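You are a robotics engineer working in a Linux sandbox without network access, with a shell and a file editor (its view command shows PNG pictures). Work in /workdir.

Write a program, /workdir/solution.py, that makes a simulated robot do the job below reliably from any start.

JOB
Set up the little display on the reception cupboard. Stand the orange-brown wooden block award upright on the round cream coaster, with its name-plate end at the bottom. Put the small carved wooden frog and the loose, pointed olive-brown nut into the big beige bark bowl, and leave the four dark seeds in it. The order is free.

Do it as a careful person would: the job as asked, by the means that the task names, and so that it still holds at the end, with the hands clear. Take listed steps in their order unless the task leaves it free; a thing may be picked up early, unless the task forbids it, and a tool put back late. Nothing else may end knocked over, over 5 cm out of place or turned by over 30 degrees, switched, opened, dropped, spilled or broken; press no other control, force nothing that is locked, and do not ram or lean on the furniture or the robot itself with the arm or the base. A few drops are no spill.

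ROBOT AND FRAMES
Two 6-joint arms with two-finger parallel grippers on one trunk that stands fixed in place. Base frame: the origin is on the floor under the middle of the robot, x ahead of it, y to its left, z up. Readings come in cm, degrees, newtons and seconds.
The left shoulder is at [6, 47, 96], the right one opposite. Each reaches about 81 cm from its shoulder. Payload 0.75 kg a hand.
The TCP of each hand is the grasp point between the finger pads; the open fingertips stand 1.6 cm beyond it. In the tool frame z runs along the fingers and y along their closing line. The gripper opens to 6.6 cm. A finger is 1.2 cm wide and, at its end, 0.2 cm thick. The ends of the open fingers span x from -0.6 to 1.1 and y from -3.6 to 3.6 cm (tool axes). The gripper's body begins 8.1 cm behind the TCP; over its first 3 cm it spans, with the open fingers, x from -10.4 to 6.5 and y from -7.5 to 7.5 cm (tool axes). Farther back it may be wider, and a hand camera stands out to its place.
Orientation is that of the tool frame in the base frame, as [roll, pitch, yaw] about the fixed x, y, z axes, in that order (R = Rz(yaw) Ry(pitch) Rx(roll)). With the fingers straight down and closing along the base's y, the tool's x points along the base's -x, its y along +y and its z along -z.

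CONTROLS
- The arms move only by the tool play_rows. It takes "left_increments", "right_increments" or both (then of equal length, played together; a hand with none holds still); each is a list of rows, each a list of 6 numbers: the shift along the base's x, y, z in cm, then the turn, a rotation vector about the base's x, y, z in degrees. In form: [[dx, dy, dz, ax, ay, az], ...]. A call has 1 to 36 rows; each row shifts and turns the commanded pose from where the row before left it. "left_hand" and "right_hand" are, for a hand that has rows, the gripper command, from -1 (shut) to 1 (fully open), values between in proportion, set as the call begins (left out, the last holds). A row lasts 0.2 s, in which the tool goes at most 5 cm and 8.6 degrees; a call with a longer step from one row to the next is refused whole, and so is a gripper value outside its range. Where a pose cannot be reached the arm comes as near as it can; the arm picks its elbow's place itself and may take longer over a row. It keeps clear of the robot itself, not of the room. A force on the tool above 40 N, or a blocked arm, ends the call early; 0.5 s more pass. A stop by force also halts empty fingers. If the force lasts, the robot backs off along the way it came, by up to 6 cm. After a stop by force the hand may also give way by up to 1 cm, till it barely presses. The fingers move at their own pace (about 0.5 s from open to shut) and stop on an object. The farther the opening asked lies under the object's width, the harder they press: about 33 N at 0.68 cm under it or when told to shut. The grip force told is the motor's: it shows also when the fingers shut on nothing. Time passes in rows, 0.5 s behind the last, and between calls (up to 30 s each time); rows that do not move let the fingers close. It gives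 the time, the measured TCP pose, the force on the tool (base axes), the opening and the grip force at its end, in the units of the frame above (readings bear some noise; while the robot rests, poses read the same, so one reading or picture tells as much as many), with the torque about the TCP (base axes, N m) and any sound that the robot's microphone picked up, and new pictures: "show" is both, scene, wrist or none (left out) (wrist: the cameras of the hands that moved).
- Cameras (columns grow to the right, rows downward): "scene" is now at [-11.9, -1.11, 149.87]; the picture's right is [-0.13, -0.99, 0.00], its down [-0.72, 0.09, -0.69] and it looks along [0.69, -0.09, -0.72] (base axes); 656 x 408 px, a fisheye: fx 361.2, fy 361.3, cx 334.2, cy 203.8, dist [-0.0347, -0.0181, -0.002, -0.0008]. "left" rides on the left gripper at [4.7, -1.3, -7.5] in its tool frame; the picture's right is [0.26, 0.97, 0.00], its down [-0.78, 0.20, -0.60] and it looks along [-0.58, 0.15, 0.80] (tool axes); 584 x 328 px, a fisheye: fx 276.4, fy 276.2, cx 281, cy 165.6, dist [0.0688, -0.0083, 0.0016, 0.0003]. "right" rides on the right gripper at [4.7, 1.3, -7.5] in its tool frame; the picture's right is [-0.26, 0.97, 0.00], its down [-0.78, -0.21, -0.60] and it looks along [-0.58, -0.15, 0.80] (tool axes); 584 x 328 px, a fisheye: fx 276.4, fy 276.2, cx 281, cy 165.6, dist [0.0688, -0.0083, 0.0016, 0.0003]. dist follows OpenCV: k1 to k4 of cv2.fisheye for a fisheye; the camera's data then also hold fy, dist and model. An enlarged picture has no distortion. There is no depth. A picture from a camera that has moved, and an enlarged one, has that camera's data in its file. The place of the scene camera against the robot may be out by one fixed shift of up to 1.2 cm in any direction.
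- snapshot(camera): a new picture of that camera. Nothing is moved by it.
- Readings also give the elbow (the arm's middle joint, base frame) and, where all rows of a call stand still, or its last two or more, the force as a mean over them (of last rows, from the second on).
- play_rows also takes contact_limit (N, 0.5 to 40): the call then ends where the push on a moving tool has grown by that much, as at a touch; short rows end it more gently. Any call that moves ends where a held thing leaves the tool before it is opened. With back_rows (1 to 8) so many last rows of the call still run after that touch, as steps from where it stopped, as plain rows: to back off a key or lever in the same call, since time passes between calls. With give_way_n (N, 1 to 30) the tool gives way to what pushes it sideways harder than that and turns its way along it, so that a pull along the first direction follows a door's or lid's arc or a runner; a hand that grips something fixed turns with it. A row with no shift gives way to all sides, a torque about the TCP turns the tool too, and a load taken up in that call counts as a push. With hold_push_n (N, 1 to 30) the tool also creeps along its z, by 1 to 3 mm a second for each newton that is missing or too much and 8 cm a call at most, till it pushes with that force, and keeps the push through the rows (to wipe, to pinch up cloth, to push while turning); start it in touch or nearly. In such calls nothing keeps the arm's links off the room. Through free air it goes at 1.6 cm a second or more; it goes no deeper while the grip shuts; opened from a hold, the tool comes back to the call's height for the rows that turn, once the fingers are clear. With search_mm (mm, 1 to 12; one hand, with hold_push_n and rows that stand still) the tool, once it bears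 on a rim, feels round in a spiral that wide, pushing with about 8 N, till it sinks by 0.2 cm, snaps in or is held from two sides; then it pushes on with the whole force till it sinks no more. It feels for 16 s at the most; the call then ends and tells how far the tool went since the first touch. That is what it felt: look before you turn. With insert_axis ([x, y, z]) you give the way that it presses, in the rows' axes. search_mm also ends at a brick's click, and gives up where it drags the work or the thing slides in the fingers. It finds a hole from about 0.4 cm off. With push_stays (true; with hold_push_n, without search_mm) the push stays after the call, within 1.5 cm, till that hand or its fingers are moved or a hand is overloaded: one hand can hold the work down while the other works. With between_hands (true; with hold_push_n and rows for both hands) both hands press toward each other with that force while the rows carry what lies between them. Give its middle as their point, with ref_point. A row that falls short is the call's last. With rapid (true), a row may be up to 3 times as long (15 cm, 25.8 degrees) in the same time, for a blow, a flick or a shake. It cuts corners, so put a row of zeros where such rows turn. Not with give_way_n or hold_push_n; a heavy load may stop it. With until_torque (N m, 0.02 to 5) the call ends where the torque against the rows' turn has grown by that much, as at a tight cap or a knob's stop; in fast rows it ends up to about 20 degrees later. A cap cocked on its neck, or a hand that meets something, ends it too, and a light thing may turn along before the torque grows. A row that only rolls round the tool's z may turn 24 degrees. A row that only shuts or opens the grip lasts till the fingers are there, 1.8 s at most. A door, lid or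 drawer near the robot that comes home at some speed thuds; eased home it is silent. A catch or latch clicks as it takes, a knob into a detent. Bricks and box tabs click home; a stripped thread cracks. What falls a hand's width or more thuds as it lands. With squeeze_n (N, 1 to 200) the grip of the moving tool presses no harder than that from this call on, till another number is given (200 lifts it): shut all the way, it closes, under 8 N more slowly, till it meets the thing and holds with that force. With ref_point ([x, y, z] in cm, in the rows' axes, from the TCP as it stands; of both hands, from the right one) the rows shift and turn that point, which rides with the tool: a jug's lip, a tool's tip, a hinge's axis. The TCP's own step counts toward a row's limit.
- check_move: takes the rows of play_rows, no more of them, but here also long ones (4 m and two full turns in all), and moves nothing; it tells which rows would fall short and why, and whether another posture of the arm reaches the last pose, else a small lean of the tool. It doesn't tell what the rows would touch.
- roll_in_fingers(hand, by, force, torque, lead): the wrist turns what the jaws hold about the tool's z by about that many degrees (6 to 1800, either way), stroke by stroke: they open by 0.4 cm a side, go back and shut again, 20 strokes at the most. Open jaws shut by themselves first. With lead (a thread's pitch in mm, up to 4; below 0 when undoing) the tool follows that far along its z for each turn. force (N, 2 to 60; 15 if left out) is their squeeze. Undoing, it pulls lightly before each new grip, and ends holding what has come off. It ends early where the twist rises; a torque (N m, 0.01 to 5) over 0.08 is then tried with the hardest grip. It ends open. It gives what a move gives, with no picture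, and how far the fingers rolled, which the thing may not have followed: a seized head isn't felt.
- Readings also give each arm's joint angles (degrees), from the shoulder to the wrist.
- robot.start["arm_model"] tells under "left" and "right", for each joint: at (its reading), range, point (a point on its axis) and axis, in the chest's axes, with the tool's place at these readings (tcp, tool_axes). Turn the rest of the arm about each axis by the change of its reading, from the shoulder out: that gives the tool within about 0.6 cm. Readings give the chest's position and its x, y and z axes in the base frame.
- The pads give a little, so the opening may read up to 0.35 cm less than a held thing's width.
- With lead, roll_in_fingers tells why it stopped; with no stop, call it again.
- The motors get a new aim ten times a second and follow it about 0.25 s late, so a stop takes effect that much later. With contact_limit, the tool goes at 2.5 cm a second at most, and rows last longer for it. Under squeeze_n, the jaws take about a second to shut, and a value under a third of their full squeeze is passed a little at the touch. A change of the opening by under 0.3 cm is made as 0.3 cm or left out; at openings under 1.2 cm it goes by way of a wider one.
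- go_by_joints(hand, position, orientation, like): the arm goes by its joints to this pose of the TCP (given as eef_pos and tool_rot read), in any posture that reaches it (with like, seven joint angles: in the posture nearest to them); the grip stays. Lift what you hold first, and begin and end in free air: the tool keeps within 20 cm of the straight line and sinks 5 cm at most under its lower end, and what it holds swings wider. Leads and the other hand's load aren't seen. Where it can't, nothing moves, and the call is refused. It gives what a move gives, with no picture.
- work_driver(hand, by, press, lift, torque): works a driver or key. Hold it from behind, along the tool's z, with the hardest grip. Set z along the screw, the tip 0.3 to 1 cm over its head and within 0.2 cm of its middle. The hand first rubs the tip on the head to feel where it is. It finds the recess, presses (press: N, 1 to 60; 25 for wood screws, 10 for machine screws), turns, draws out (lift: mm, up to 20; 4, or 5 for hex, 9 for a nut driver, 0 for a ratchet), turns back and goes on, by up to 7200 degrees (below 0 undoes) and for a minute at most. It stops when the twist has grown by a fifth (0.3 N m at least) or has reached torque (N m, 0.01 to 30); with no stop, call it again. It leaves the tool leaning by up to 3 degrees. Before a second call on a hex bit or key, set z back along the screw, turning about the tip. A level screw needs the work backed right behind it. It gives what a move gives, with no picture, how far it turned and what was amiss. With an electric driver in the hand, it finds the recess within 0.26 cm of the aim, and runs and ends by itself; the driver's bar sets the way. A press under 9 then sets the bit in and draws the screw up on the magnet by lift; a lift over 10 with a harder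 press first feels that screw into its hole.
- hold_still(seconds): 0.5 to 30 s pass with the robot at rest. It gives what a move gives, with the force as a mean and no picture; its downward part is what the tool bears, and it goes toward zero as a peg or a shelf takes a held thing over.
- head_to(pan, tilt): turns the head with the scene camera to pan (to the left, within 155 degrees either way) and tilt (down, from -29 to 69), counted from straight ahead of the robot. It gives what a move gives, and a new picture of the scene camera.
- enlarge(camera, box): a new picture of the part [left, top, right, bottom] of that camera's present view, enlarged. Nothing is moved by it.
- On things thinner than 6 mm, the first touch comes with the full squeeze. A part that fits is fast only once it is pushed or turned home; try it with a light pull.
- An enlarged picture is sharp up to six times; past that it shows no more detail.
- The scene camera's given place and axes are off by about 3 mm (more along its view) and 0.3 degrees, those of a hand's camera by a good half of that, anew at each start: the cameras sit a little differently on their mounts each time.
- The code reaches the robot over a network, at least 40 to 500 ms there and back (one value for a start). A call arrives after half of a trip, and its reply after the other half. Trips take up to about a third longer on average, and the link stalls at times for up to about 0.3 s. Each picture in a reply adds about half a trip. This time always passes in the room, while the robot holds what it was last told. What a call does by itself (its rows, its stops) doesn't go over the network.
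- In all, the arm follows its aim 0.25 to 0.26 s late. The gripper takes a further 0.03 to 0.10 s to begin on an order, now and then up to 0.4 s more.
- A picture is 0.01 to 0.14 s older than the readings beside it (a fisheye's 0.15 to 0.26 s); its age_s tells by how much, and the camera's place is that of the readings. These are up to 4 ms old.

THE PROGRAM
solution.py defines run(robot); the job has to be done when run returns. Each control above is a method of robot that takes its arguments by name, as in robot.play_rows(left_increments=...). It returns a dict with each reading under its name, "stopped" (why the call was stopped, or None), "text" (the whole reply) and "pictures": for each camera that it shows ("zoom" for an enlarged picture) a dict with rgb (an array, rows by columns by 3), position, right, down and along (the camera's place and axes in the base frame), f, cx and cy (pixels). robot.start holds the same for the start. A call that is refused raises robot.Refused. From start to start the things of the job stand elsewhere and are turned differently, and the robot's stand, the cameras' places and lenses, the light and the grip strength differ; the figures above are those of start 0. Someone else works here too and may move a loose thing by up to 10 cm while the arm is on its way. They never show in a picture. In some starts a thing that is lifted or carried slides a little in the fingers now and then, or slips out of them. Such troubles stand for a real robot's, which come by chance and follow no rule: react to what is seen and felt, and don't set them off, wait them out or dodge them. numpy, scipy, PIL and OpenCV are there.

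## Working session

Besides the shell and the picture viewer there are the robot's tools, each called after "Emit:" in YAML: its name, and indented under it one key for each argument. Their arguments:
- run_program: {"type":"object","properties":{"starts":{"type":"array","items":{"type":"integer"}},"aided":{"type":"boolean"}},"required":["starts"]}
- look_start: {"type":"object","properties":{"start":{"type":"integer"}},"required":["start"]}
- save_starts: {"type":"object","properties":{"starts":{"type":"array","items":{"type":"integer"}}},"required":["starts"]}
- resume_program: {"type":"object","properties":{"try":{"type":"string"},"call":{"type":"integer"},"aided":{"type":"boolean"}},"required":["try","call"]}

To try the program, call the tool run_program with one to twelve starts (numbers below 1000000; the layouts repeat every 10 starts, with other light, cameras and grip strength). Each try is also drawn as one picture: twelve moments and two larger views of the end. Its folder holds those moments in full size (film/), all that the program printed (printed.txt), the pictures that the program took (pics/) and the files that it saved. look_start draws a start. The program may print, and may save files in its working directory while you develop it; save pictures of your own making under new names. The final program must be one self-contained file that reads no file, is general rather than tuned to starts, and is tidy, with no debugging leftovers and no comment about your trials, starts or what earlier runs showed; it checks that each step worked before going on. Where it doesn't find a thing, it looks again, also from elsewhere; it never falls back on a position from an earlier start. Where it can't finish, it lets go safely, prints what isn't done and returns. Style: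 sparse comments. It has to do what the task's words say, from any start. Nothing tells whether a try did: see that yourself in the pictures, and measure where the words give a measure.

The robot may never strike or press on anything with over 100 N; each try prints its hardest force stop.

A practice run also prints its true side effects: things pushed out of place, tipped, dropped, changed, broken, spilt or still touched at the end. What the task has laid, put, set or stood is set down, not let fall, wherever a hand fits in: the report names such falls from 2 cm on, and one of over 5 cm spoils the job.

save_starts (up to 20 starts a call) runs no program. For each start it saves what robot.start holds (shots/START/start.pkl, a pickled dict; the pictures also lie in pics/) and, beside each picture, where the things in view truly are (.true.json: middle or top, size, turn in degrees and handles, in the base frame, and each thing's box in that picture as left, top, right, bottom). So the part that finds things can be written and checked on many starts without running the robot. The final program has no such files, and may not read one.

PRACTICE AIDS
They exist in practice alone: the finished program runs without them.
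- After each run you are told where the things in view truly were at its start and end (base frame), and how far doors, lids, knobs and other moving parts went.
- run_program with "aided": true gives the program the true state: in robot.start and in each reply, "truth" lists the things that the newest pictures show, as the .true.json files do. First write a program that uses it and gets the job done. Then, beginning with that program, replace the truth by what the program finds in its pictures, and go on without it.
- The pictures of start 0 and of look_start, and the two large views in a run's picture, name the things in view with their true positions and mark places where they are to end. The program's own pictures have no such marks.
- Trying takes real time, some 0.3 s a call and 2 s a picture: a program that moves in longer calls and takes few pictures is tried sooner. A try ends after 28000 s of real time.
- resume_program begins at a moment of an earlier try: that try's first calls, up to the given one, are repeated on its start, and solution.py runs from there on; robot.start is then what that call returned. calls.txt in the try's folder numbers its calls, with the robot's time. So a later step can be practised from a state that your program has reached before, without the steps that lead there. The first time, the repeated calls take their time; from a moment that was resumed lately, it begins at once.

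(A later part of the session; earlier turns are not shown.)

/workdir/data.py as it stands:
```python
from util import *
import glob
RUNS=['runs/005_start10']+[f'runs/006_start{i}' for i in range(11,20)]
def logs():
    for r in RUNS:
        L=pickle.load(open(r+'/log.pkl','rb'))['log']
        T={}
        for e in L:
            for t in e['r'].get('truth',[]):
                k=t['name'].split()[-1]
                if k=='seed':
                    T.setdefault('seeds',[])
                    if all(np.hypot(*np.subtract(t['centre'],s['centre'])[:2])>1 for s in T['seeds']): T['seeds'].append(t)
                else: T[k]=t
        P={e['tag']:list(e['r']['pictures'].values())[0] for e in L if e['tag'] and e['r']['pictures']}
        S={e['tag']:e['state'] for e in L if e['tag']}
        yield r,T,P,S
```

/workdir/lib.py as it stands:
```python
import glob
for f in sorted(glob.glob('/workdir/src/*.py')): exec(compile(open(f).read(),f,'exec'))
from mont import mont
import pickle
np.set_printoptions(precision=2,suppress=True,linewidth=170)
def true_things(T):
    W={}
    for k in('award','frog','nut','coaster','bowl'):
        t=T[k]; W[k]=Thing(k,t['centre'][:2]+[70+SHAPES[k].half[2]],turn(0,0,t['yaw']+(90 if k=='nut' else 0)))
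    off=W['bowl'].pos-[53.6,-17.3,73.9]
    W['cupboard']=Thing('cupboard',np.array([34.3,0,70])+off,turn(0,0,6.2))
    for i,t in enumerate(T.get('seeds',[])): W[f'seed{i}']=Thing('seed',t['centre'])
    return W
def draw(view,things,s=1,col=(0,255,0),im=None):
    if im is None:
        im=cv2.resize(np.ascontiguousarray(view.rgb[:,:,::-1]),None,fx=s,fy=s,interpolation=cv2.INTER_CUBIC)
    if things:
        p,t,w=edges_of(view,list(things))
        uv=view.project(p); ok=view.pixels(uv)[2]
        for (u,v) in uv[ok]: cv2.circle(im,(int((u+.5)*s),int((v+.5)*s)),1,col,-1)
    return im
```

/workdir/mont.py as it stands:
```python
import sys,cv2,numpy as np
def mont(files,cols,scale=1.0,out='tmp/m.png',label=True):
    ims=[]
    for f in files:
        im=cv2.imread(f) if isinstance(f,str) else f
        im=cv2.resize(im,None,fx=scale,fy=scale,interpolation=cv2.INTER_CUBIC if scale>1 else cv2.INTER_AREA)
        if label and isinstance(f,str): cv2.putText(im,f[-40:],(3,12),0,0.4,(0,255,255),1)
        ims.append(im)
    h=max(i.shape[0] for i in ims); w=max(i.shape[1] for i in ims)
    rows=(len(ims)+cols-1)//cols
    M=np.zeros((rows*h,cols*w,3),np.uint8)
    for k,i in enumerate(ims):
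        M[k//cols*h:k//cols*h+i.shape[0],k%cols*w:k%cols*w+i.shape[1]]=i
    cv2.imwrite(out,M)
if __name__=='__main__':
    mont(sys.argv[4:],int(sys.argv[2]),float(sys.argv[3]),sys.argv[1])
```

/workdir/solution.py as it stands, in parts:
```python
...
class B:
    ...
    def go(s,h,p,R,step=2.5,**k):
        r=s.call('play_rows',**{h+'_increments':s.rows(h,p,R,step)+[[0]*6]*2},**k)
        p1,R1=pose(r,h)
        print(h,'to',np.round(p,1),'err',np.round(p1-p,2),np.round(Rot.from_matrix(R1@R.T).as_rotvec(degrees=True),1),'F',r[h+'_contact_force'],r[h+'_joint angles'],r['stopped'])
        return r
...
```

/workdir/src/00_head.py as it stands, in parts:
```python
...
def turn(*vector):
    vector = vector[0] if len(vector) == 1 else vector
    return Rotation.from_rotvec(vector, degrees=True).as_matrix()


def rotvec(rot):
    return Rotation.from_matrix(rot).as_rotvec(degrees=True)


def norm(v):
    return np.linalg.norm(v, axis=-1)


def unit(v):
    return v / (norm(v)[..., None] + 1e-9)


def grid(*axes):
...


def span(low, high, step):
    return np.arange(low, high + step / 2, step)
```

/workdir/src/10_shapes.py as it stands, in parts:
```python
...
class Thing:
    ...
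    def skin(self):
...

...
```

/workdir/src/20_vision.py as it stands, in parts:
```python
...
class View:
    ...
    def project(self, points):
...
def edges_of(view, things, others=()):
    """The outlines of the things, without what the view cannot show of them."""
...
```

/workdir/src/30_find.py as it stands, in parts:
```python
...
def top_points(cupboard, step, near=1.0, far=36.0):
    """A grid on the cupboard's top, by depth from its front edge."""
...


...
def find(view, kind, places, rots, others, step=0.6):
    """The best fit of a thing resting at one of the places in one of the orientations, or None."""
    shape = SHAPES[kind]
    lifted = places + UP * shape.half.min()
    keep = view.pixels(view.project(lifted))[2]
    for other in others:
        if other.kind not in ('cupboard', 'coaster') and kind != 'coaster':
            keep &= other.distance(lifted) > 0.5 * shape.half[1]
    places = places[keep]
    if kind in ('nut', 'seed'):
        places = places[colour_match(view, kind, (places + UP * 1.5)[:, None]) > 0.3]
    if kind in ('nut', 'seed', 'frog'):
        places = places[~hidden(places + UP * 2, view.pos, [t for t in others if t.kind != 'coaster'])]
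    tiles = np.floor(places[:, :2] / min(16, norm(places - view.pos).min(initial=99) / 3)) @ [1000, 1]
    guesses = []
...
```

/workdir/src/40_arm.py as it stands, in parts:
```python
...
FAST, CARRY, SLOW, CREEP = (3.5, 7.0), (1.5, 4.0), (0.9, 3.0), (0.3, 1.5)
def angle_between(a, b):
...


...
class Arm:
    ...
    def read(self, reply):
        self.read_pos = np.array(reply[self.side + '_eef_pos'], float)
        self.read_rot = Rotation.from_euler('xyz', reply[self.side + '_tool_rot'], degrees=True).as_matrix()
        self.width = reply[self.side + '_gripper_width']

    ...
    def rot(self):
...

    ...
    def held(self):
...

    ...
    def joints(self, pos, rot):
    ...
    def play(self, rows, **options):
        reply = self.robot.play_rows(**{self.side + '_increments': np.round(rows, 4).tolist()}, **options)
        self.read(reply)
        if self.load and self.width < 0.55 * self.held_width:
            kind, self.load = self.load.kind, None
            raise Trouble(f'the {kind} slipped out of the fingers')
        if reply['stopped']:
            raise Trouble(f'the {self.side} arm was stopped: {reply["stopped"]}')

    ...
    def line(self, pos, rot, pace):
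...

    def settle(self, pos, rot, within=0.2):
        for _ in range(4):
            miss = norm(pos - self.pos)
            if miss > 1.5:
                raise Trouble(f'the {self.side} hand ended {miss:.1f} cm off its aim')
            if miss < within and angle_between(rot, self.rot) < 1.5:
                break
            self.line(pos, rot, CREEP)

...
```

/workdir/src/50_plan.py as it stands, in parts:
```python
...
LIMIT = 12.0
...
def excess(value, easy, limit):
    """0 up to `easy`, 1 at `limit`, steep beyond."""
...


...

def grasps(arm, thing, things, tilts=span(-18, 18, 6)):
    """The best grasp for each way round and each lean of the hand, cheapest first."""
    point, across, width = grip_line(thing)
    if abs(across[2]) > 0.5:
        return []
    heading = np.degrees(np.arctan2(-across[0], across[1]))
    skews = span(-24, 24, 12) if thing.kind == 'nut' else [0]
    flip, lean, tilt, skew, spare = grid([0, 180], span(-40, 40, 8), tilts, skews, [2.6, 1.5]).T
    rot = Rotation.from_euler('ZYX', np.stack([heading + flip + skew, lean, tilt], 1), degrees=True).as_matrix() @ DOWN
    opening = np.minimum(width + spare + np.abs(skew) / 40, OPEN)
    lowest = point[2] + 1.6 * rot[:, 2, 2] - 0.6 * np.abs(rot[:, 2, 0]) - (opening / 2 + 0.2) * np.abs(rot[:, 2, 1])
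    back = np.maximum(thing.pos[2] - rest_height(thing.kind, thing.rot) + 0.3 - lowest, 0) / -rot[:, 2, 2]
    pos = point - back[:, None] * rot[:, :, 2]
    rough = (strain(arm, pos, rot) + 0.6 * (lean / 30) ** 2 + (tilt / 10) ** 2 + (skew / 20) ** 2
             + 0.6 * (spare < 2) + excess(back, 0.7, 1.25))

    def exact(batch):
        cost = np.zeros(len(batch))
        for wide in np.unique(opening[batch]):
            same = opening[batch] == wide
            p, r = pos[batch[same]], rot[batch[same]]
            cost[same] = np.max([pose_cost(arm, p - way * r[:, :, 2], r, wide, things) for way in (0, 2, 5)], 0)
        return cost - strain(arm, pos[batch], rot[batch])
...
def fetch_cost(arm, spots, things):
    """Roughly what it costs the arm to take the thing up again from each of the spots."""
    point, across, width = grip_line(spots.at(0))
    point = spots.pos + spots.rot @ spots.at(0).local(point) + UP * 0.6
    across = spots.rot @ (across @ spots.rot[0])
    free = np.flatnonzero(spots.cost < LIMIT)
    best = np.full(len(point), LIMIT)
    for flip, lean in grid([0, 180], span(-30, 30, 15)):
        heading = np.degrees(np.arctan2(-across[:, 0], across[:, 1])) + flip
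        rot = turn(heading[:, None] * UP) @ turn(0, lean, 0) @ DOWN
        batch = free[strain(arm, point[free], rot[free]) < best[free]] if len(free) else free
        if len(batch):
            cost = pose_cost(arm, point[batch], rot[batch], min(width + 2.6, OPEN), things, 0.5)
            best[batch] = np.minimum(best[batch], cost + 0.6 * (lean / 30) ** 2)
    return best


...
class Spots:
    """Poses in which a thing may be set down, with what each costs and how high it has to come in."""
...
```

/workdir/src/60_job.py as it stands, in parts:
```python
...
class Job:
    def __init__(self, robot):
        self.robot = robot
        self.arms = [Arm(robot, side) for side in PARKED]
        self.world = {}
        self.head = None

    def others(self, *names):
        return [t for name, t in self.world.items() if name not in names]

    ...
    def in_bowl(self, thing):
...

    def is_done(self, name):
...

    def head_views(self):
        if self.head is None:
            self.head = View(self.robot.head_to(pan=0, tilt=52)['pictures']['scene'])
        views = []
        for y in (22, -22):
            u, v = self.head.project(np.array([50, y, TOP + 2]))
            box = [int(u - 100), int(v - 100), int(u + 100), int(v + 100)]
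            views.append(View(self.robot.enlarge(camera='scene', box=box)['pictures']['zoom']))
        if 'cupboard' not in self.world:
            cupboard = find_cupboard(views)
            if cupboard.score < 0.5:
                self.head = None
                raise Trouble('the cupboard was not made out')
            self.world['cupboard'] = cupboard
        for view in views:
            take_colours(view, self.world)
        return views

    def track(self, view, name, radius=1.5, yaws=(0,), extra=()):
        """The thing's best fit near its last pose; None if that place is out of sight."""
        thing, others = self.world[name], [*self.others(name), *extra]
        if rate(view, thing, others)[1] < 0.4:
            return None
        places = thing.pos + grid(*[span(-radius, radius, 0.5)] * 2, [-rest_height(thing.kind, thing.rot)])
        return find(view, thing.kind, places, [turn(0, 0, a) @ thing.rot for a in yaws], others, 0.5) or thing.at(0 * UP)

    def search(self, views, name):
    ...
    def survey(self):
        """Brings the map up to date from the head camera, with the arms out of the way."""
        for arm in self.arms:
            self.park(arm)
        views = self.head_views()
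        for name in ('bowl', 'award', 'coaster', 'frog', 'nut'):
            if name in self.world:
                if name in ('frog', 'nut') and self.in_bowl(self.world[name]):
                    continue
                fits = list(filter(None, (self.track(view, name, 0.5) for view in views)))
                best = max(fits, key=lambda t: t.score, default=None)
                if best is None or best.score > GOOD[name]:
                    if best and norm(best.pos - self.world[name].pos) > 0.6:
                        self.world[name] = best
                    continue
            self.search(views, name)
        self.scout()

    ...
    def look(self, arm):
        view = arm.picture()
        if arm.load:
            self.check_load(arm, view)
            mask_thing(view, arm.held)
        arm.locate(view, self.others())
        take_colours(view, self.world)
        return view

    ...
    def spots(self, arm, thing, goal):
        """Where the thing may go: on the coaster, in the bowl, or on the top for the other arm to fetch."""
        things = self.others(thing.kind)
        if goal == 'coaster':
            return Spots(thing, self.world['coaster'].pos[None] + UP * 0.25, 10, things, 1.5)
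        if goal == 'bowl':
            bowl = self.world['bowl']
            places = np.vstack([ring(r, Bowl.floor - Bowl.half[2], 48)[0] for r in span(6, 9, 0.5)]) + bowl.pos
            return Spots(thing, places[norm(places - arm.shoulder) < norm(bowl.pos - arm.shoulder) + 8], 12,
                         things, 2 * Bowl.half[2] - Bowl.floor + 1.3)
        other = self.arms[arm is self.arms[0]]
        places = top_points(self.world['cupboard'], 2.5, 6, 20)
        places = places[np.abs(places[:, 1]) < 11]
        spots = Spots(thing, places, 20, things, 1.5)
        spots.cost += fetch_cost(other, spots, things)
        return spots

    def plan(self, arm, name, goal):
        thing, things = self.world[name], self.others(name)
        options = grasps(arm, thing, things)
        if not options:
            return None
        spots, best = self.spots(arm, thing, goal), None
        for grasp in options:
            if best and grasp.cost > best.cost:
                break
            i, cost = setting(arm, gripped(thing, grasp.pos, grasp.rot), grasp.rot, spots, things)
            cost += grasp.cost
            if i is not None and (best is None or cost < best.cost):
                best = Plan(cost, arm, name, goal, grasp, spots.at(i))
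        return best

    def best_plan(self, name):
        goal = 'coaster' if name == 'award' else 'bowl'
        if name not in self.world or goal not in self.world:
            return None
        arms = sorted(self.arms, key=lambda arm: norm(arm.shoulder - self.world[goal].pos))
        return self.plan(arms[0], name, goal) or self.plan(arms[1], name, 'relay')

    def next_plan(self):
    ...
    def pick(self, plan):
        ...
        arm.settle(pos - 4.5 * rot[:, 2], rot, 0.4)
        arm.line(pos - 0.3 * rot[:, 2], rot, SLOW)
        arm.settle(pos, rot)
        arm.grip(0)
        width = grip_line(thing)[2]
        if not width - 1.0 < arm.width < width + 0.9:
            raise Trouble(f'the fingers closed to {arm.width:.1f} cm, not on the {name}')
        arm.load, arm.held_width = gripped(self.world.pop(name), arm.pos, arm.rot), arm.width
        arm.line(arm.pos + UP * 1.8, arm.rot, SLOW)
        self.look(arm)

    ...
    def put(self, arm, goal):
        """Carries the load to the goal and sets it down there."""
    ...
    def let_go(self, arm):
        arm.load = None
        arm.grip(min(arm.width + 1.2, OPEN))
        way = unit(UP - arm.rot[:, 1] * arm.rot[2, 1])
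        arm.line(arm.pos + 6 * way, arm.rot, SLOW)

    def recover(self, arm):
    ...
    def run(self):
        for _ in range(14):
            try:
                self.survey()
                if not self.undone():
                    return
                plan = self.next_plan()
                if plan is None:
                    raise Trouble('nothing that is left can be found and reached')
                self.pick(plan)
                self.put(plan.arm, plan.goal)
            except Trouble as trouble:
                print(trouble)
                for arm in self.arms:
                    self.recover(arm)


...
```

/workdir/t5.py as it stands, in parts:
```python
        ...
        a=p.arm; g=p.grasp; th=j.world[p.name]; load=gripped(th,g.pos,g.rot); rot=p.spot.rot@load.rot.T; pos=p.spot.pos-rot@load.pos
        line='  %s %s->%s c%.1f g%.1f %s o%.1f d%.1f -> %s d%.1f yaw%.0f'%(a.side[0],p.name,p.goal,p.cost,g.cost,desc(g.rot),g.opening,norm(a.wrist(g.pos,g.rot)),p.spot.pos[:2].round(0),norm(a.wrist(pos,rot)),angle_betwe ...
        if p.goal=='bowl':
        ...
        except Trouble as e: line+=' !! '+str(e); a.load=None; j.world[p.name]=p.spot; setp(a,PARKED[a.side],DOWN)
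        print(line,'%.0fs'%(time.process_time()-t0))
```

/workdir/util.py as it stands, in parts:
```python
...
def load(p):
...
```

View /workdir/tmp/a.png

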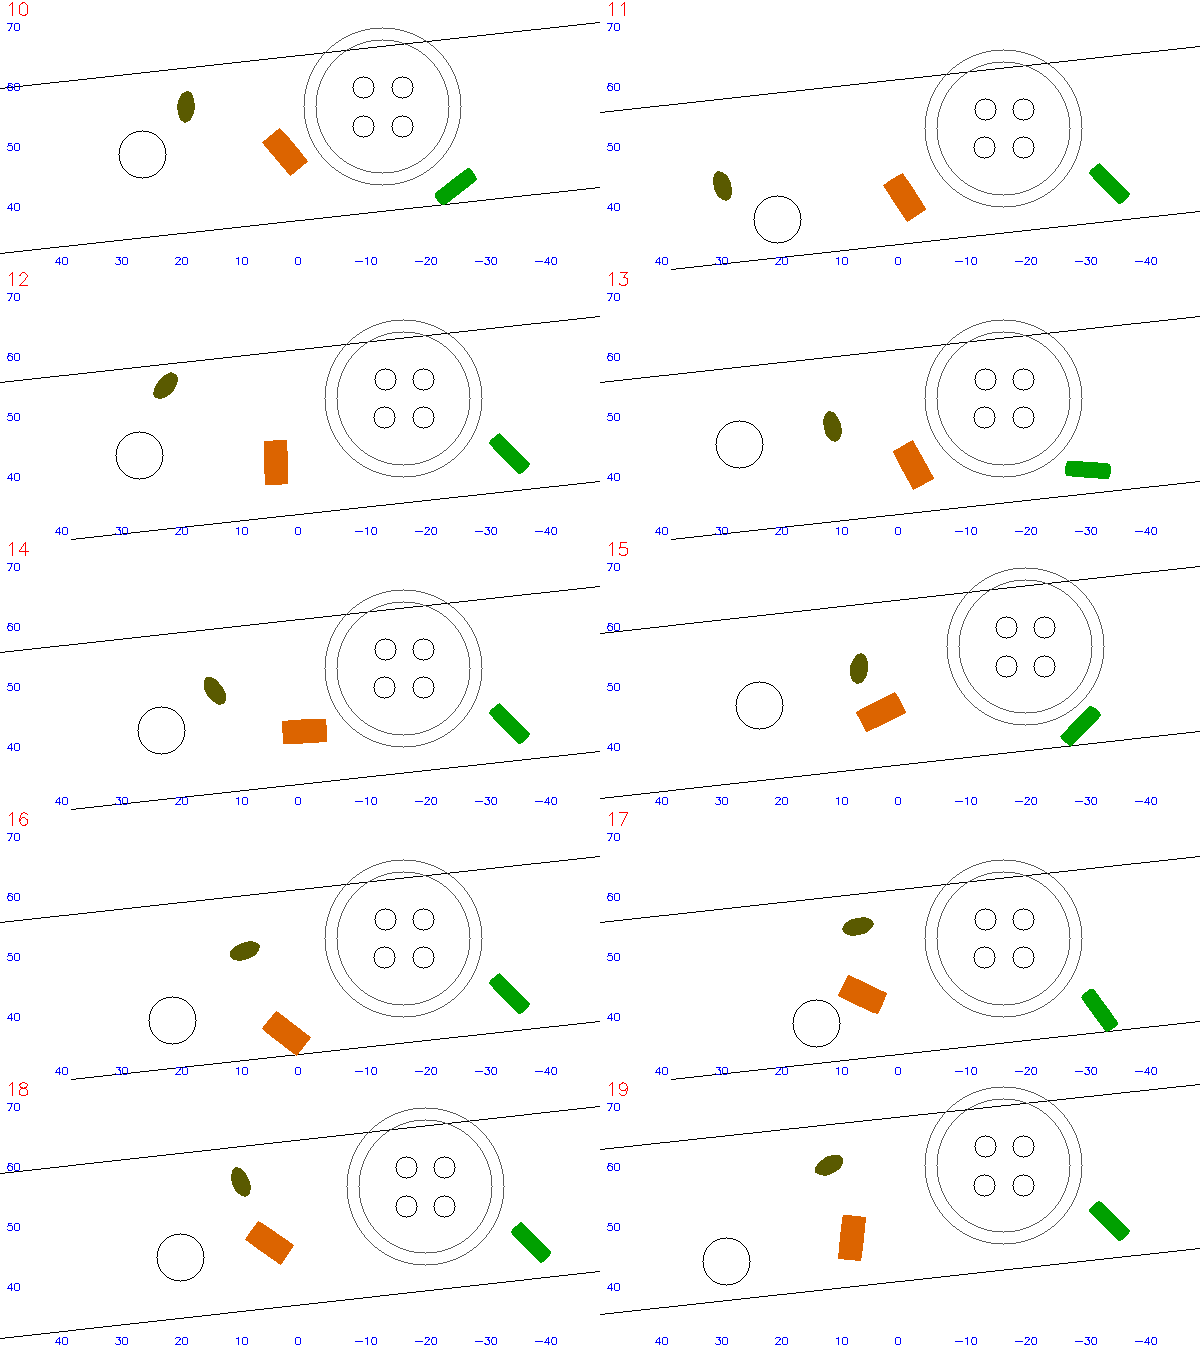

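```bash
cd /workdir && cat > t7.py <<'EOF'
from lib import *
from data import logs
ims=[]
for r,T,P,S in logs():
    if r[-2:] in('15',):
        for k in('hand_frog','hand_bowl','frog','hand_award'):
            if k in P:
                im=P[k]['rgb'][:,:,::-1].copy(); ims.append(im if im.shape[0]<400 else im[160:490,30:614])
mont(ims,2,1.1,'tmp/a.png')
EOF
python3 t7.py
```

```text
(no output)
```

View /workdir/tmp/a.png

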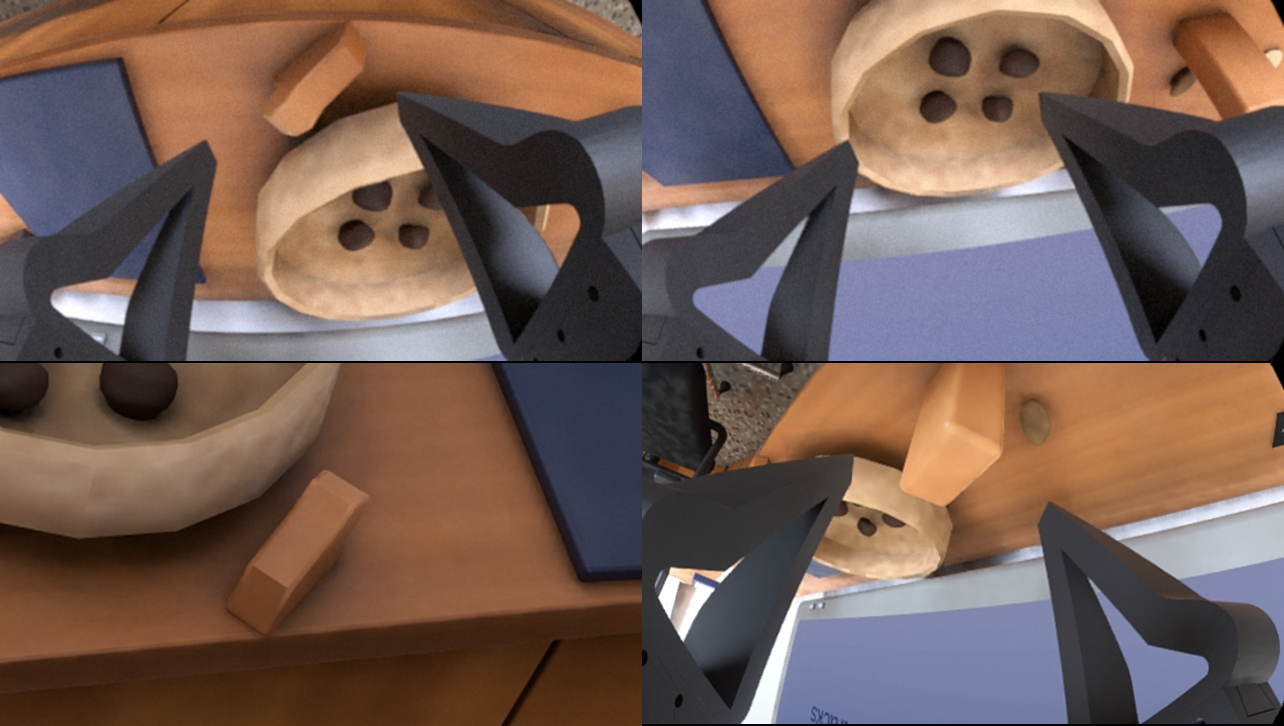

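```bash
cd /workdir && python3 - <<'EOF'
s=open('src/50_plan.py').read()
s=s.replace("""    flip, lean, tilt, skew, spare = grid([0, 180], span(-40, 40, 8), tilts, skews, [2.6, 1.5]).T
""","""    alongs = [0, -1.7, 1.7] if thing.kind == 'frog' else [0]
    flip, lean, tilt, skew, along, spare = grid([0, 180], span(-40, 40, 8), span(-18, 18, 6), skews, alongs,
                                                [2.6, 1.5]).T
""")
s=s.replace("def grasps(arm, thing, things, tilts=span(-18, 18, 6)):","def grasps(arm, thing, things):")
s=s.replace("""    pos = point - back[:, None] * rot[:, :, 2]
""","""    pos = point - back[:, None] * rot[:, :, 2] + along[:, None] * np.cross(across, UP)
""")
s=s.replace("+ 0.6 * (spare < 2) + excess(back, 0.7, 1.25))","+ 0.5 * np.abs(along) + 0.6 * (spare < 2) + excess(back, 0.7, 1.25))")
s=s.replace("best = np.full(len(point), LIMIT)","best = np.full(len(point), 2 * LIMIT)")
open('src/50_plan.py','w').write(s)
s=open('src/60_job.py').read()
a=s.index("        other = self.arms[arm is self.arms[0]]"); b=s.index("    def plan(self")
s=s[:a]+'''        places = top_points(self.world['cupboard'], 2.5, 6, 20)
        places = places[np.maximum(norm(places - arm.shoulder), norm(places - goal.shoulder)) < 75]
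        later = things
        if 'coaster' in self.world:
            coaster = self.world['coaster']
            places = places[norm(places - coaster.pos) > 10]
            if thing.kind != 'award':
                later = self.others(thing.kind, 'award') + [Thing('award', coaster.pos + UP * 6.5, turn(0, 0, yaw))
                                                            for yaw in (0, 90)]
        spots = Spots(thing, places[np.argsort(norm(places - thing.pos))[:80]], 20, things, 1.5)
        spots.cost += fetch_cost(goal, spots, later) + 0.02 * norm(spots.pos - thing.pos)
        return spots

'''+s[b:]
s=s.replace('"""Where the thing may go: on the coaster, in the bowl, or on the top for the other arm to fetch."""','"""Where the thing may go: on the coaster, in the bowl, or on the top if the goal is an arm to fetch it."""')
s=s.replace("""        arms = sorted(self.arms, key=lambda arm: norm(arm.shoulder - self.world[goal].pos))
        return self.plan(arms[0], name, goal) or self.plan(arms[1], name, 'relay')
""","""        near, far = sorted(self.arms, key=lambda arm: norm(arm.shoulder - self.world[goal].pos))
        best, lowest = None, np.inf
        for arm, to, extra in ((near, goal, 0), (far, near, 2.5), (near, near, 2.5), (far, far, 4.5)):
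            extra *= 1 + self.moves[name]
            plan = self.plan(arm, name, to) if extra < lowest else None
            if plan and plan.cost + extra < lowest:
                best, lowest = plan, plan.cost + extra
        return best
""")
s=s.replace("""        self.head = None

    def others""","""        self.head = None
        self.moves = collections.Counter()

    def others""")
s=s.replace("""                self.put(plan.arm, plan.goal)
""","""                self.put(plan.arm, plan.goal)
                self.moves[plan.name] += 1
""")
s=s.replace("arm.line(arm.pos + UP * 1.8, arm.rot, SLOW)","arm.rise(1.8)")
s=s.replace("""        way = unit(UP - arm.rot[:, 1] * arm.rot[2, 1])
        arm.line(arm.pos + 6 * way, arm.rot, SLOW)
""","""        arm.rise(6)
""")
open('src/60_job.py','w').write(s)
s=open('src/40_arm.py').read()
s=s.replace("""    def settle(self""","""    def rise(self, by):
        \"\"\"Goes up, but along the finger pads.\"\"\"
        self.line(self.pos + by * unit(UP - self.rot[:, 1] * self.rot[2, 1]), self.rot, SLOW)

    def settle(self""")
open('src/40_arm.py','w').write(s)
s=open('t5.py').read()
s=s.replace("p.name,p.goal,","p.name,getattr(p.goal,'side',p.goal),").replace("        print(line,","        j.moves[p.name]+=1\n        if p.cost>1.4 or '!!' in line: print(line,")
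open('t5.py','w').write(s)
EOF
python3 t5.py
cat > devtail.py <<'EOF'

# ======================= dev hooks
import builtins, traceback, time, pickle
np.set_printoptions(precision=1, suppress=True, linewidth=200)
_f=open('out.txt','w'); _T={}; _n=[0]; _clock=[0]; _calls=[0]; _keep=[]
def print(*a): builtins.print('%3d'%_calls[0],*a,file=_f,flush=True)
class _R:
    def __init__(s,r): s.r=r; s.start=r.start; s.Refused=r.Refused; _truth(r.start)
    def __getattr__(s,n):
        def f(**k):
            _calls[0]+=1
            r=getattr(s.r,n)(**k); _truth(r); _clock[0]=r.get('clock',_clock[0])
            if r.get('stopped'): print('STOP',r['text'][:300])
            for h in('left','right'):
                if h+'_increments' in k and VERBOSE: print('   rows',len(k[h+'_increments']),r[h+'_eef_pos'],r[h+'_contact_force'],r[h+'_gripper_width'])
            return r
        return f
VERBOSE=False
def _truth(r):
    for t in r.get('truth',[]): _T[t['name'].split()[-1]]=t
def _save(view,things,tag,extra=()):
    im=np.ascontiguousarray(view.rgb[:,:,::-1]).copy()
    for ts,col in((things,(0,255,0)),(extra,(255,255,0))):
        if ts:
            p,t,w=edges_of(view,list(ts)); uv=view.project(p)
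            for u,v in uv[(np.abs(uv)<2000).all(1)]: cv2.circle(im,(int(u+.5),int(v+.5)),1,col,-1)
    cv2.putText(im,'%d %s'%(_calls[0],tag),(3,14),0,.5,(0,255,255),1)
    cv2.imwrite('v%03d_%s.jpg'%(_calls[0],tag.replace(' ','_')),im)
def _d(t):
    s='%s %s y%.0f s%.2f'%(t.kind,t.pos,t.yaw,t.score)
    if t.rot[2,2]<.99: s+=' tilt%.0f'%np.degrees(np.arccos(t.rot[2,2]))
    return s
def _wrap(cls,name,after=None,before=None):
    f=getattr(cls,name)
    def g(s,*a,**k):
        b=before(s,*a) if before else None
        r=f(s,*a,**k)
        if after: after(s,r,b,*a)
        return r
    setattr(cls,name,g)
_reg=register
def register(*a):
    r=_reg(*a); _reg.last=r; return r
def _look(s,v,b,arm):
    r=_reg.last
    print(' look',arm.side[0],'sc%.2f'%r[2],'d',-r[1],-rotvec(r[0]),'cal',arm.shift,rotvec(arm.twist))
    _save(v,s.others(),'look',[arm.held] if arm.load else [])
_wrap(Job,'look',_look)
def _cl(s,r,b,arm,v):
    t=_T.get(arm.load.kind)
    print('  load',arm.load.kind,'d',arm.load.pos-b.pos,rotvec(arm.load.rot@b.rot.T),'w',arm.width,'at',arm.held.pos,*(['true',t['centre'],t['tilt']] if t else []))
_wrap(Job,'check_load',_cl,lambda s,arm,v:arm.load)
def _cf(s,r,b,v,name,*a):
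    print('  confirm',_d(s.world[name]),'moved',s.world[name].pos-b.pos)
    _save(v,s.others(),'look')
_wrap(Job,'confirm',_cf,lambda s,v,name,*a:s.world[name])
_tr=Job.track
def _track(s,v,name,*a,**k):
    r=_tr(s,v,name,*a,**k); _keep.append((name,r and round(r.score,2))); return r
Job.track=_track
def _hv(s,r,b): s._views=r; _keep.clear()
_wrap(Job,'head_views',_hv)
def _sv(s,r,b):
    print('SURVEY t=%.0f'%_clock[0],' | '.join(_d(t) for k,t in s.world.items() if t is not b.get(k) and t.kind!='seed'),'seeds',sum(t.kind=='seed' for t in s.others()),[(k[0][0],k[1]) for k in _keep if k[1] is not None])
    for i,v in enumerate(s._views): _save(v,s.others(),'head%d'%i)
_wrap(Job,'survey',_sv,lambda s:dict(s.world))
def _pk(s,p):
    g=p.grasp; print('PLAN',p.arm.side,p.name,getattr(p.goal,'side',p.goal),'c%.1f g%.1f lean%.0f tilt%.0f o%.1f'%(p.cost,g.cost,*np.degrees(np.arcsin(g.rot[2,:2])),g.opening),p.spot.pos)
_wrap(Job,'pick',None,_pk)
def _st(s,r,b,pos,rot,*a):
    if VERBOSE or norm(pos-s.pos)>.35 or norm(b[0]-pos)>.9: print('  settle',b[0]-pos,'->',s.pos-pos,'%.1f'%angle_between(rot,s.rot),'calls',_calls[0]-b[1])
_wrap(Arm,'settle',_st,lambda s,*a:(s.pos,_calls[0]))
_wrap(Job,'lower',lambda s,r,b,arm:print('  lower',arm.pos-b[0],'calls',_calls[0]-b[1],'base z %.2f'%(arm.held.skin[:,2].min())),lambda s,arm:(arm.pos,_calls[0]))
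_wrap(Arm,'grip',lambda s,r,b,w:print('  shut',s.width,'hand moved',s.pos-b) if w==0 else None,lambda s,w:s.pos)
_run=run
def run(robot):
    t0=time.process_time()
    try: _run(_R(robot))
    except Exception: print(traceback.format_exc())
    print('END clock %.0f cpu %.0f'%(_clock[0],time.process_time()-t0))
EOF
cat > build.sh <<'EOF'
#!/bin/bash
cd /workdir
if [ "$1" = dev ]; then cat src/*.py devtail.py > solution.py; else cat src/*.py > solution.py; fi
python3 -c "import ast;ast.parse(open('/workdir/solution.py').read())"
EOF
chmod +x build.sh; ./build.sh dev
```

```text
10
  l award->coaster c1.9 g1.9 lean -8 tilt-12 o6.6 d58.1 -> [49. 26.] d47.0 yaw12 det 0 -0 1 0 -0 1s
11
12
  l nut->left c3.7 g3.3 lean 24 tilt -5 o5.7 d47.2 -> [41. 13.] d42.8 yaw6 det 0 -0 1 -0 0 3s
13
14
15
  r frog->bowl c5.2 g4.8 lean-32 tilt 10 o4.0 d35.1 -> [ 58. -28.] d51.6 yaw12 r7.0 wall 2.1/0.7 seed 0.5/0.3 det 0 0 10 0 -0 3s
16
17
  l nut->right c4.5 g4.1 lean-32 tilt  5 o6.0 d52.9 -> [41. -5.] d53.0 yaw14 det 1 1 6 -0 0 2s
18
  l nut->right c2.4 g1.8 lean-32 tilt  0 o5.7 d56.8 -> [44. -6.] d55.1 yaw48 det 1 1 0 0 0 1s
19
  l nut->right c2.8 g1.3 lean-32 tilt  0 o5.7 d55.2 -> [47.  3.] d55.5 yaw52 det 0 2 0 0 0 1s
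```

Emit:
run_program:
  starts: [4]
  aided: true

```text
start 4: the program ran to its end; ended at 960 s after 475 calls; force stops 0; side effects: none; picture: runs/008_start4/film.png
truly, at the start (base frame, cm): gum block award middle [43.1, -0.8, 76.2], turned 93.0 degrees; coaster middle [43.2, 23.1, 70.2], turned -65.0 degrees; wooden frog middle [44.4, -34.9, 72.5], turned -135.0 degrees; paperbark bowl middle [53.6, -17.3, 73.9], turned -135.0 degrees; bunya nut middle [49.9, 14.2, 71.2], turned -57.0 degrees; black bean seed middle [50.5, -20.5, 72.5], turned -135.0 degrees; black bean seed middle [50.5, -14.1, 72.5], turned 75.0 degrees; black bean seed middle [56.8, -20.5, 72.5], turned -65.0 degrees; black bean seed middle [56.8, -14.2, 72.5], turned 5.0 degrees; screen standby key middle [66.6, -44.4, 81.8], slid to -0.0 (shut 0.0, open 0.3)
truly, at the end (base frame, cm): gum block award middle [43.3, 23.1, 76.7], turned 93.0 degrees; coaster middle [43.1, 23.0, 70.2], turned -66.0 degrees; wooden frog middle [44.4, -34.9, 72.5], turned -135.0 degrees; paperbark bowl middle [53.6, -17.3, 73.9], turned -135.0 degrees; bunya nut middle [45.3, 9.6, 71.2], turned -22.0 degrees; black bean seed middle [50.5, -14.1, 72.5], turned 75.0 degrees; black bean seed middle [56.8, -14.2, 72.5], turned 5.0 degrees; business card middle [60.2, 40.0, 70.1], turned -85.0 degrees; black bean seed middle [50.5, -20.5, 72.5], turned -135.0 degrees; black bean seed middle [56.8, -20.5, 72.5], turned -65.0 degrees
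truly, parts that move: screen standby key slides from 0 (shut) to 3 (open) mm: -0 at the start, -0 to -0 on the way, -0 at the end; screen next key slides from 0 (shut) to 3 (open) mm: -0 at the start, -0 to -0 on the way, -0 at the end; map cupboard door turns from 0 (shut) to 100 (open) degrees: 0 at the start, 0 to 0 on the way, 0 at the end
```

```bash
cd /workdir && head -60 runs/008_start4/out.txt | cut -c1-260; tail -3 runs/008_start4/out.txt
```

```text
  5 SURVEY t=7 cupboard [34.4  0.  70. ] y6 s0.92 | bowl [ 53.4 -17.6  73.9] y0 s0.70 | award [43.  -0.8 76.3] y86 s0.81 | coaster [43.3 23.1 70.3] y0 s0.95 | frog [ 44.1 -34.4  72.5] y-135 s0.69 | nut [50.1 14.3 71.2] y-157 s0.75 seeds 4 []
  5 PLAN left award coaster c0.2 g0.2 lean-16 tilt0 o6.6 [43.3 23.1 76.8]
  8  look l sc0.71 d [ 0.5 -0.3 -0. ] [-0.8  2.4  1.7] cal [ 0.5 -0.3 -0. ] [ 1.7 -0.9 -2.3]
  8   confirm award [43.3 -1.  76.3] y93 s0.62 moved [ 0.3 -0.3  0. ]
 10  look l sc0.73 d [-0.1  0.   0.2] [ 0.5 -0.3  0.1] cal [ 0.4 -0.3  0.2] [ 1.4 -0.4 -2.3]
 10   confirm award [43.3 -1.  76.3] y93 s0.65 moved [-0. -0.  0.]
 13   shut 3.98 hand moved [ 0.1 -0.1  0. ]
 15   load award d [-0.2  0.   0.1] [ 0.3  0.6 -0. ] w 3.98 at [43.3 -1.1 76.6] true [43.0, -0.7, 76.7] 1
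 15  look l sc0.79 d [-0.2 -0.   0.3] [-0.2 -0.3  0.1] cal [ 0.3 -0.3  0.4] [ 1.1 -0.6 -2.3]
 17   load award d [-0.1 -0.   0.1] [-0.  -0.9 -0.1] w 3.98 at [43.  22.4 79.1] true [42.9, 22.9, 79.0] 3
 17  look l sc0.76 d [ 0.2  0.  -0.1] [ 0.1 -0.3  0. ] cal [ 0.4 -0.3  0.4] [ 0.8 -0.6 -2.2]
 27   lower [ 0.4 -0.3 -0.8] calls 4 base z 70.60
 31  look l sc0.76 d [-0.3  0.  -0.3] [-0.5 -0.3  0.6] cal [ 0.1 -0.3  0. ] [ 0.3 -1.1 -2.7]
 31   confirm award [43.4 23.4 76.8] y89 s0.61 moved [0.1 0.3 0. ]
 36  look l sc0.57 d [-0.2  0.1 -0.4] [0.4 1.4 0.2] cal [-0.1 -0.2 -0.3] [-0.1  0.3 -2.5]
 39  look l sc0.62 d [-0.   0.6  0.2] [-1.   0.2 -0.7] cal [-0.1  0.4 -0.2] [ 1.   0.4 -2.1]
 42  look r sc0.71 d [ 0.2  0.1 -0.3] [-0.6 -0.4 -1.4] cal [ 0.2  0.1 -0.3] [ 0.9 -0.4  1.3]
 45  look l sc0.59 d [ 0.  -0.   0.1] [-0.3  0.   0. ] cal [-0.1  0.4 -0.1] [ 1.4  0.5 -2.1]
 48  look r sc0.84 d [-0.1  0.1 -0. ] [0.4 0.4 0.8] cal [ 0.1  0.2 -0.4] [ 0.4 -0.1  0.6]
 49 SURVEY t=90 bowl [0. 0. 0.] y0 s0.70 seeds 4 [('b', np.float64(0.7)), ('a', np.float64(0.71)), ('c', np.float64(0.44)), ('f', np.float64(0.67)), ('n', np.float64(0.77))]
 49 PLAN left nut left c0.7 g0.6 lean-8 tilt-0 o5.4 [46.9 10.8 71.2]
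 52  look l sc0.45 d [-0.2 -0.1  0.3] [-2.5  0.2 -0.5] cal [-0.3  0.2  0.2] [-0.9 -0.7 -1.6]
 52   confirm nut [50.1 14.4 71.2] y-154 s0.50 moved [0.  0.1 0. ]
 54  look l sc0.41 d [ 0.  -0.3 -0.1] [ 1.1  0.7 -1.3] cal [-0.3 -0.1  0.1] [ 0.5 -1.1 -0.5]
 54   confirm nut [50.  14.4 71.2] y-149 s0.66 moved [-0.1  0.  -0. ]
 56 the left hand ended 2.2 cm off its aim
 63  look l sc0.48 d [ 0.   0.1 -0.1] [0.3 0.7 0. ] cal [-0.3  0.   0. ] [ 0.2 -0.5 -0.3]
 66  look l sc0.59 d [ 0.1  0.4 -0.1] [-0.9  1.1  1.4] cal [-0.2  0.4 -0.1] [ 0.8  0.6 -1.8]
 69  look r sc0.72 d [-0.  -0.2  0. ] [-0.4 -0.5 -0.6] cal [ 0.  -0.  -0.3] [ 0.8 -0.5  1.1]
 72  look l sc0.59 d [ 0.  -0.   0.1] [-0.5  0.1  0.1] cal [-0.1  0.4 -0. ] [ 1.3  0.7 -2.1]
 75  look r sc0.84 d [-0.1  0.1 -0. ] [0.6 0.3 0.4] cal [-0.   0.1 -0.3] [ 0.2 -0.3  0.8]
 76 SURVEY t=152  seeds 4 [('a', np.float64(0.75)), ('f', np.float64(0.66)), ('n', np.float64(0.77))]
 76 PLAN left nut left c1.0 g0.9 lean8 tilt-6 o5.4 [44.4 10.6 71.2]
 79  look l sc0.51 d [-0.2 -0.1  0. ] [-1.6  0.4 -0.6] cal [-0.4  0.3 -0. ] [ 0.  -0.5 -1.7]
 79   confirm nut [49.9 14.4 71.2] y29 s0.54 moved [-0.1  0.   0. ]
 81  look l sc0.39 d [ 0.1 -0.1  0. ] [-0.2  0.3 -0.7] cal [-0.3  0.1  0. ] [-0.1 -0.8 -1.1]
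 81   confirm nut [49.9 14.4 71.2] y30 s0.58 moved [-0. -0.  0.]
 87 the left hand ended 1.8 cm off its aim
 94  look l sc0.51 d [ 0.  -0.1 -0. ] [-0.3  0.4 -0. ] cal [-0.3  0.1  0. ] [ 0.2 -0.3 -1. ]
 97  look l sc0.61 d [ 0.1  0.4 -0.2] [-0.8  1.   1. ] cal [-0.1  0.5 -0.1] [ 0.8  0.7 -2.1]
100  look r sc0.74 d [ 0.1 -0.1 -0. ] [-0.6 -0.4 -0.6] cal [ 0.   0.  -0.4] [ 0.9 -0.6  1.2]
103  look l sc0.61 d [-0.  -0.   0.2] [-0.4 -0.1 -0. ] cal [-0.1  0.4  0. ] [ 1.2  0.6 -2.1]
106  look r sc0.86 d [-0.1  0.1 -0. ] [0.5 0.4 0.6] cal [-0.1  0.1 -0.4] [ 0.3 -0.2  0.7]
107 SURVEY t=217  seeds 4 [('a', np.float64(0.76)), ('f', np.float64(0.67)), ('n', np.float64(0.72))]
107 PLAN left nut left c1.1 g1.0 lean8 tilt-6 o5.4 [44.4 10.6 71.2]
110  look l sc0.46 d [-0.3 -0.2  0.1] [-1.2  0.  -0.7] cal [-0.4  0.2  0.2] [ 0.  -0.1 -1.6]
110   confirm nut [50.  14.5 71.2] y-156 s0.49 moved [ 0.1  0.1 -0. ]
112  look l sc0.38 d [0.2 0.1 0.1] [-0.6  0.5  0. ] cal [-0.3  0.3  0.2] [-0.4 -0.7 -1.6]
112   confirm nut [49.8 14.7 71.2] y-145 s0.61 moved [-0.1  0.2 -0. ]
114  look l sc0.46 d [ 0.  -0.1 -0.1] [ 0.1  0.3 -0.2] cal [-0.2  0.2  0.2] [-0.1 -0.9 -1.4]
114   confirm nut [49.8 14.7 71.2] y-144 s0.57 moved [-0.  0. -0.]
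116  look l sc0.50 d [ 0.  -0.   0.1] [-0.1 -0.2  0.2] cal [-0.2  0.2  0.2] [-0.3 -0.8 -1.6]
116   confirm nut [49.8 14.7 71.2] y-142 s0.58 moved [ 0. -0. -0.]
116 the nut does not stay put
123  look l sc0.44 d [-0.  -0.1 -0.2] [0.6 0.5 0.2] cal [-0.2  0.1  0.1] [-0.9 -0.3 -1.6]
126  look l sc0.52 d [ 0.1  0.2 -0.1] [-0.9  0.9 -0.1] cal [-0.2  0.3 -0.1] [ 0.   0.6 -1.7]
129  look r sc0.73 d [-0.1 -0.2  0.2] [-0.1 -0.4 -0.1] cal [-0.1 -0.1 -0.2] [ 0.4 -0.6  0.7]
132  look l sc0.58 d [ 0.1 -0.1  0.1] [-0.9  0.   0.2] cal [-0.1  0.2  0.1] [ 0.8  0.6 -2.1]
135  look r sc0.87 d [ 0.   0.1 -0.1] [0.4 0.2 0. ] cal [-0.1 -0.  -0.3] [ 0.1 -0.4  0.8]
136 SURVEY t=281  seeds 4 [('a', np.float64(0.74)), ('f', np.float64(0.64)), ('n', np.float64(0.77))]
475  look l sc0.38 d [-0.6 -0.6  0.1] [-2.5 -0.6  2.5] cal [-1.7  0.3  0.6] [-2.1  2.9 -0.9]
475   confirm nut [44.4 10.6 71.2] y63 s0.60 moved [0.  0.1 0. ]
475 END clock 960 cpu 142
```

```bash
cd /workdir && sed -n 48,60p runs/008_start4/calls.txt | cut -c1-300; ls runs/008_start4 | head -30; ls runs/008_start4/pics | head
```

```text
48 86.0 s snapshot
49 89.5 s play_rows
50 92.5 s play_rows
51 97.9 s play_rows
52 98.1 s snapshot
53 101.8 s play_rows
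54 102.0 s snapshot
55 104.2 s play_rows
56 105.5 s play_rows
57 107.1 s play_rows
58 109.2 s play_rows
59 115.0 s play_rows
60 115.2 s enlarge
calls.txt
film
film.png
out.txt
pics
printed.txt
solution.py
v005_head0.jpg
v005_head1.jpg
v008_look.jpg
v010_look.jpg
v015_look.jpg
v017_look.jpg
v031_look.jpg
v036_look.jpg
v039_look.jpg
v042_look.jpg
v045_look.jpg
v048_look.jpg
v049_head0.jpg
v049_head1.jpg
v052_look.jpg
v054_look.jpg
v063_look.jpg
v066_look.jpg
v069_look.jpg
v072_look.jpg
v075_look.jpg
v076_head0.jpg
v076_head1.jpg
000_left.json
000_left.png
000_right.json
000_right.png
000_scene.json
000_scene.png
004_scene.json
004_scene.png
005_zoom.json
005_zoom.png
```

```bash
cd /workdir && python3 - <<'EOF'
s=open('src/60_job.py').read()
s=s.replace("""        return find(view, thing.kind, places, [turn(0, 0, a) @ thing.rot for a in yaws], others, 0.5) or thing.at(0 * UP)
""","""        fit = find(view, thing.kind, places, [turn(0, 0, a) @ thing.rot for a in yaws], others, 0.5)
        return fit or Thing(thing.kind, thing.pos, thing.rot)
""")
s=s.replace("""                if name in ('frog', 'nut') and self.in_bowl(self.world[name]):
                    continue
""","""                if self.is_done('award') if name == 'coaster' else name in ('frog', 'nut') and self.is_done(name):
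                    continue
""")
open('src/60_job.py','w').write(s)
s=open('src/30_find.py').read()
s=s.replace("if other.kind not in ('cupboard', 'coaster') and kind != 'coaster':","if other.kind not in ('cupboard', 'coaster') and kind not in ('bowl', 'coaster'):")
open('src/30_find.py','w').write(s)
s=open('devtail.py').read()
s=s.replace("_run=run\n","""def _fo(s,r,b,pos,rot,pace):
    e=s.pos-pos[-1]
    if norm(e)>.8 or VERBOSE: print('  follow',s.side[0],pace[0],'err',e,rotvec(s.rot@rot[-1].T),'q0',b[0],'want',s.joints(pos[-1],rot[-1]),'dq',s.joints(s.pos,s.rot)-s.joints(pos[-1],rot[-1]),'lead0',b[1])
_wrap(Arm,'follow',_fo,lambda s,*a:(s.joints(s.pos,s.rot),s.lead))
_run=run
""").replace("round(r.score,2)","round(float(r.score),2)")
open('devtail.py','w').write(s)
EOF
sed -i 's/for _ in range(14):/for _ in range(6):/' src/60_job.py; sed -i 's/^VERBOSE=False/VERBOSE=True/; s/if h+._increments. in k and VERBOSE/if h+"_increments" in k and VERBOSE>1/' devtail.py; ./build.sh dev
```

```text
(no output)
```

Emit:
run_program:
  starts: [4]
  aided: true

```text
start 4: the program ran to its end; ended at 241 s after 144 calls; force stops 0; side effects: none; picture: runs/009_start4/film.png
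truly, at the start (base frame, cm): gum block award middle [43.1, -0.8, 76.2], turned 93.0 degrees; coaster middle [43.2, 23.1, 70.2], turned -65.0 degrees; wooden frog middle [44.4, -34.9, 72.5], turned -135.0 degrees; paperbark bowl middle [53.6, -17.3, 73.9], turned -135.0 degrees; bunya nut middle [49.9, 14.2, 71.2], turned -57.0 degrees; black bean seed middle [50.5, -20.5, 72.5], turned -135.0 degrees; black bean seed middle [50.5, -14.1, 72.5], turned 75.0 degrees; black bean seed middle [56.8, -20.5, 72.5], turned -65.0 degrees; black bean seed middle [56.8, -14.2, 72.5], turned 5.0 degrees; screen standby key middle [66.6, -44.4, 81.8], slid to -0.0 (shut 0.0, open 0.3)
truly, at the end (base frame, cm): gum block award middle [43.5, 23.0, 76.7], turned 94.0 degrees; coaster middle [43.2, 23.1, 70.2], turned -65.0 degrees; wooden frog middle [46.9, -17.0, 73.7], turned -88.0 degrees; paperbark bowl middle [53.6, -17.3, 73.9], turned -135.0 degrees; bunya nut middle [53.1, -9.8, 72.4], turned 0.0 degrees; black bean seed middle [50.5, -20.5, 72.5], turned -135.0 degrees; black bean seed middle [50.5, -14.1, 72.5], turned 75.0 degrees; black bean seed middle [56.8, -20.5, 72.5], turned -65.0 degrees; black bean seed middle [56.8, -14.1, 72.5], turned 5.0 degrees; screen standby key middle [66.6, -44.4, 81.8], slid to -0.0 (shut 0.0, open 0.3); document folder middle [56.4, -50.6, 70.6], turned -87.0 degrees; screen next key middle [67.1, -49.4, 81.8], slid to -0.0 (shut 0.0, open 0.3)
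truly, parts that move: screen standby key slides from 0 (shut) to 3 (open) mm: -0 at the start, -0 to -0 on the way, -0 at the end; map cupboard door turns from 0 (shut) to 100 (open) degrees: 0 at the start, 0 to 0 on the way, 0 at the end; leaflet cupboard door turns from 0 (shut) to 100 (open) degrees: 0 at the start, 0 to 0 on the way, 0 at the end; screen next key slides from 0 (shut) to 3 (open) mm: -0 at the start, -0 to -0 on the way, -0 at the end
```

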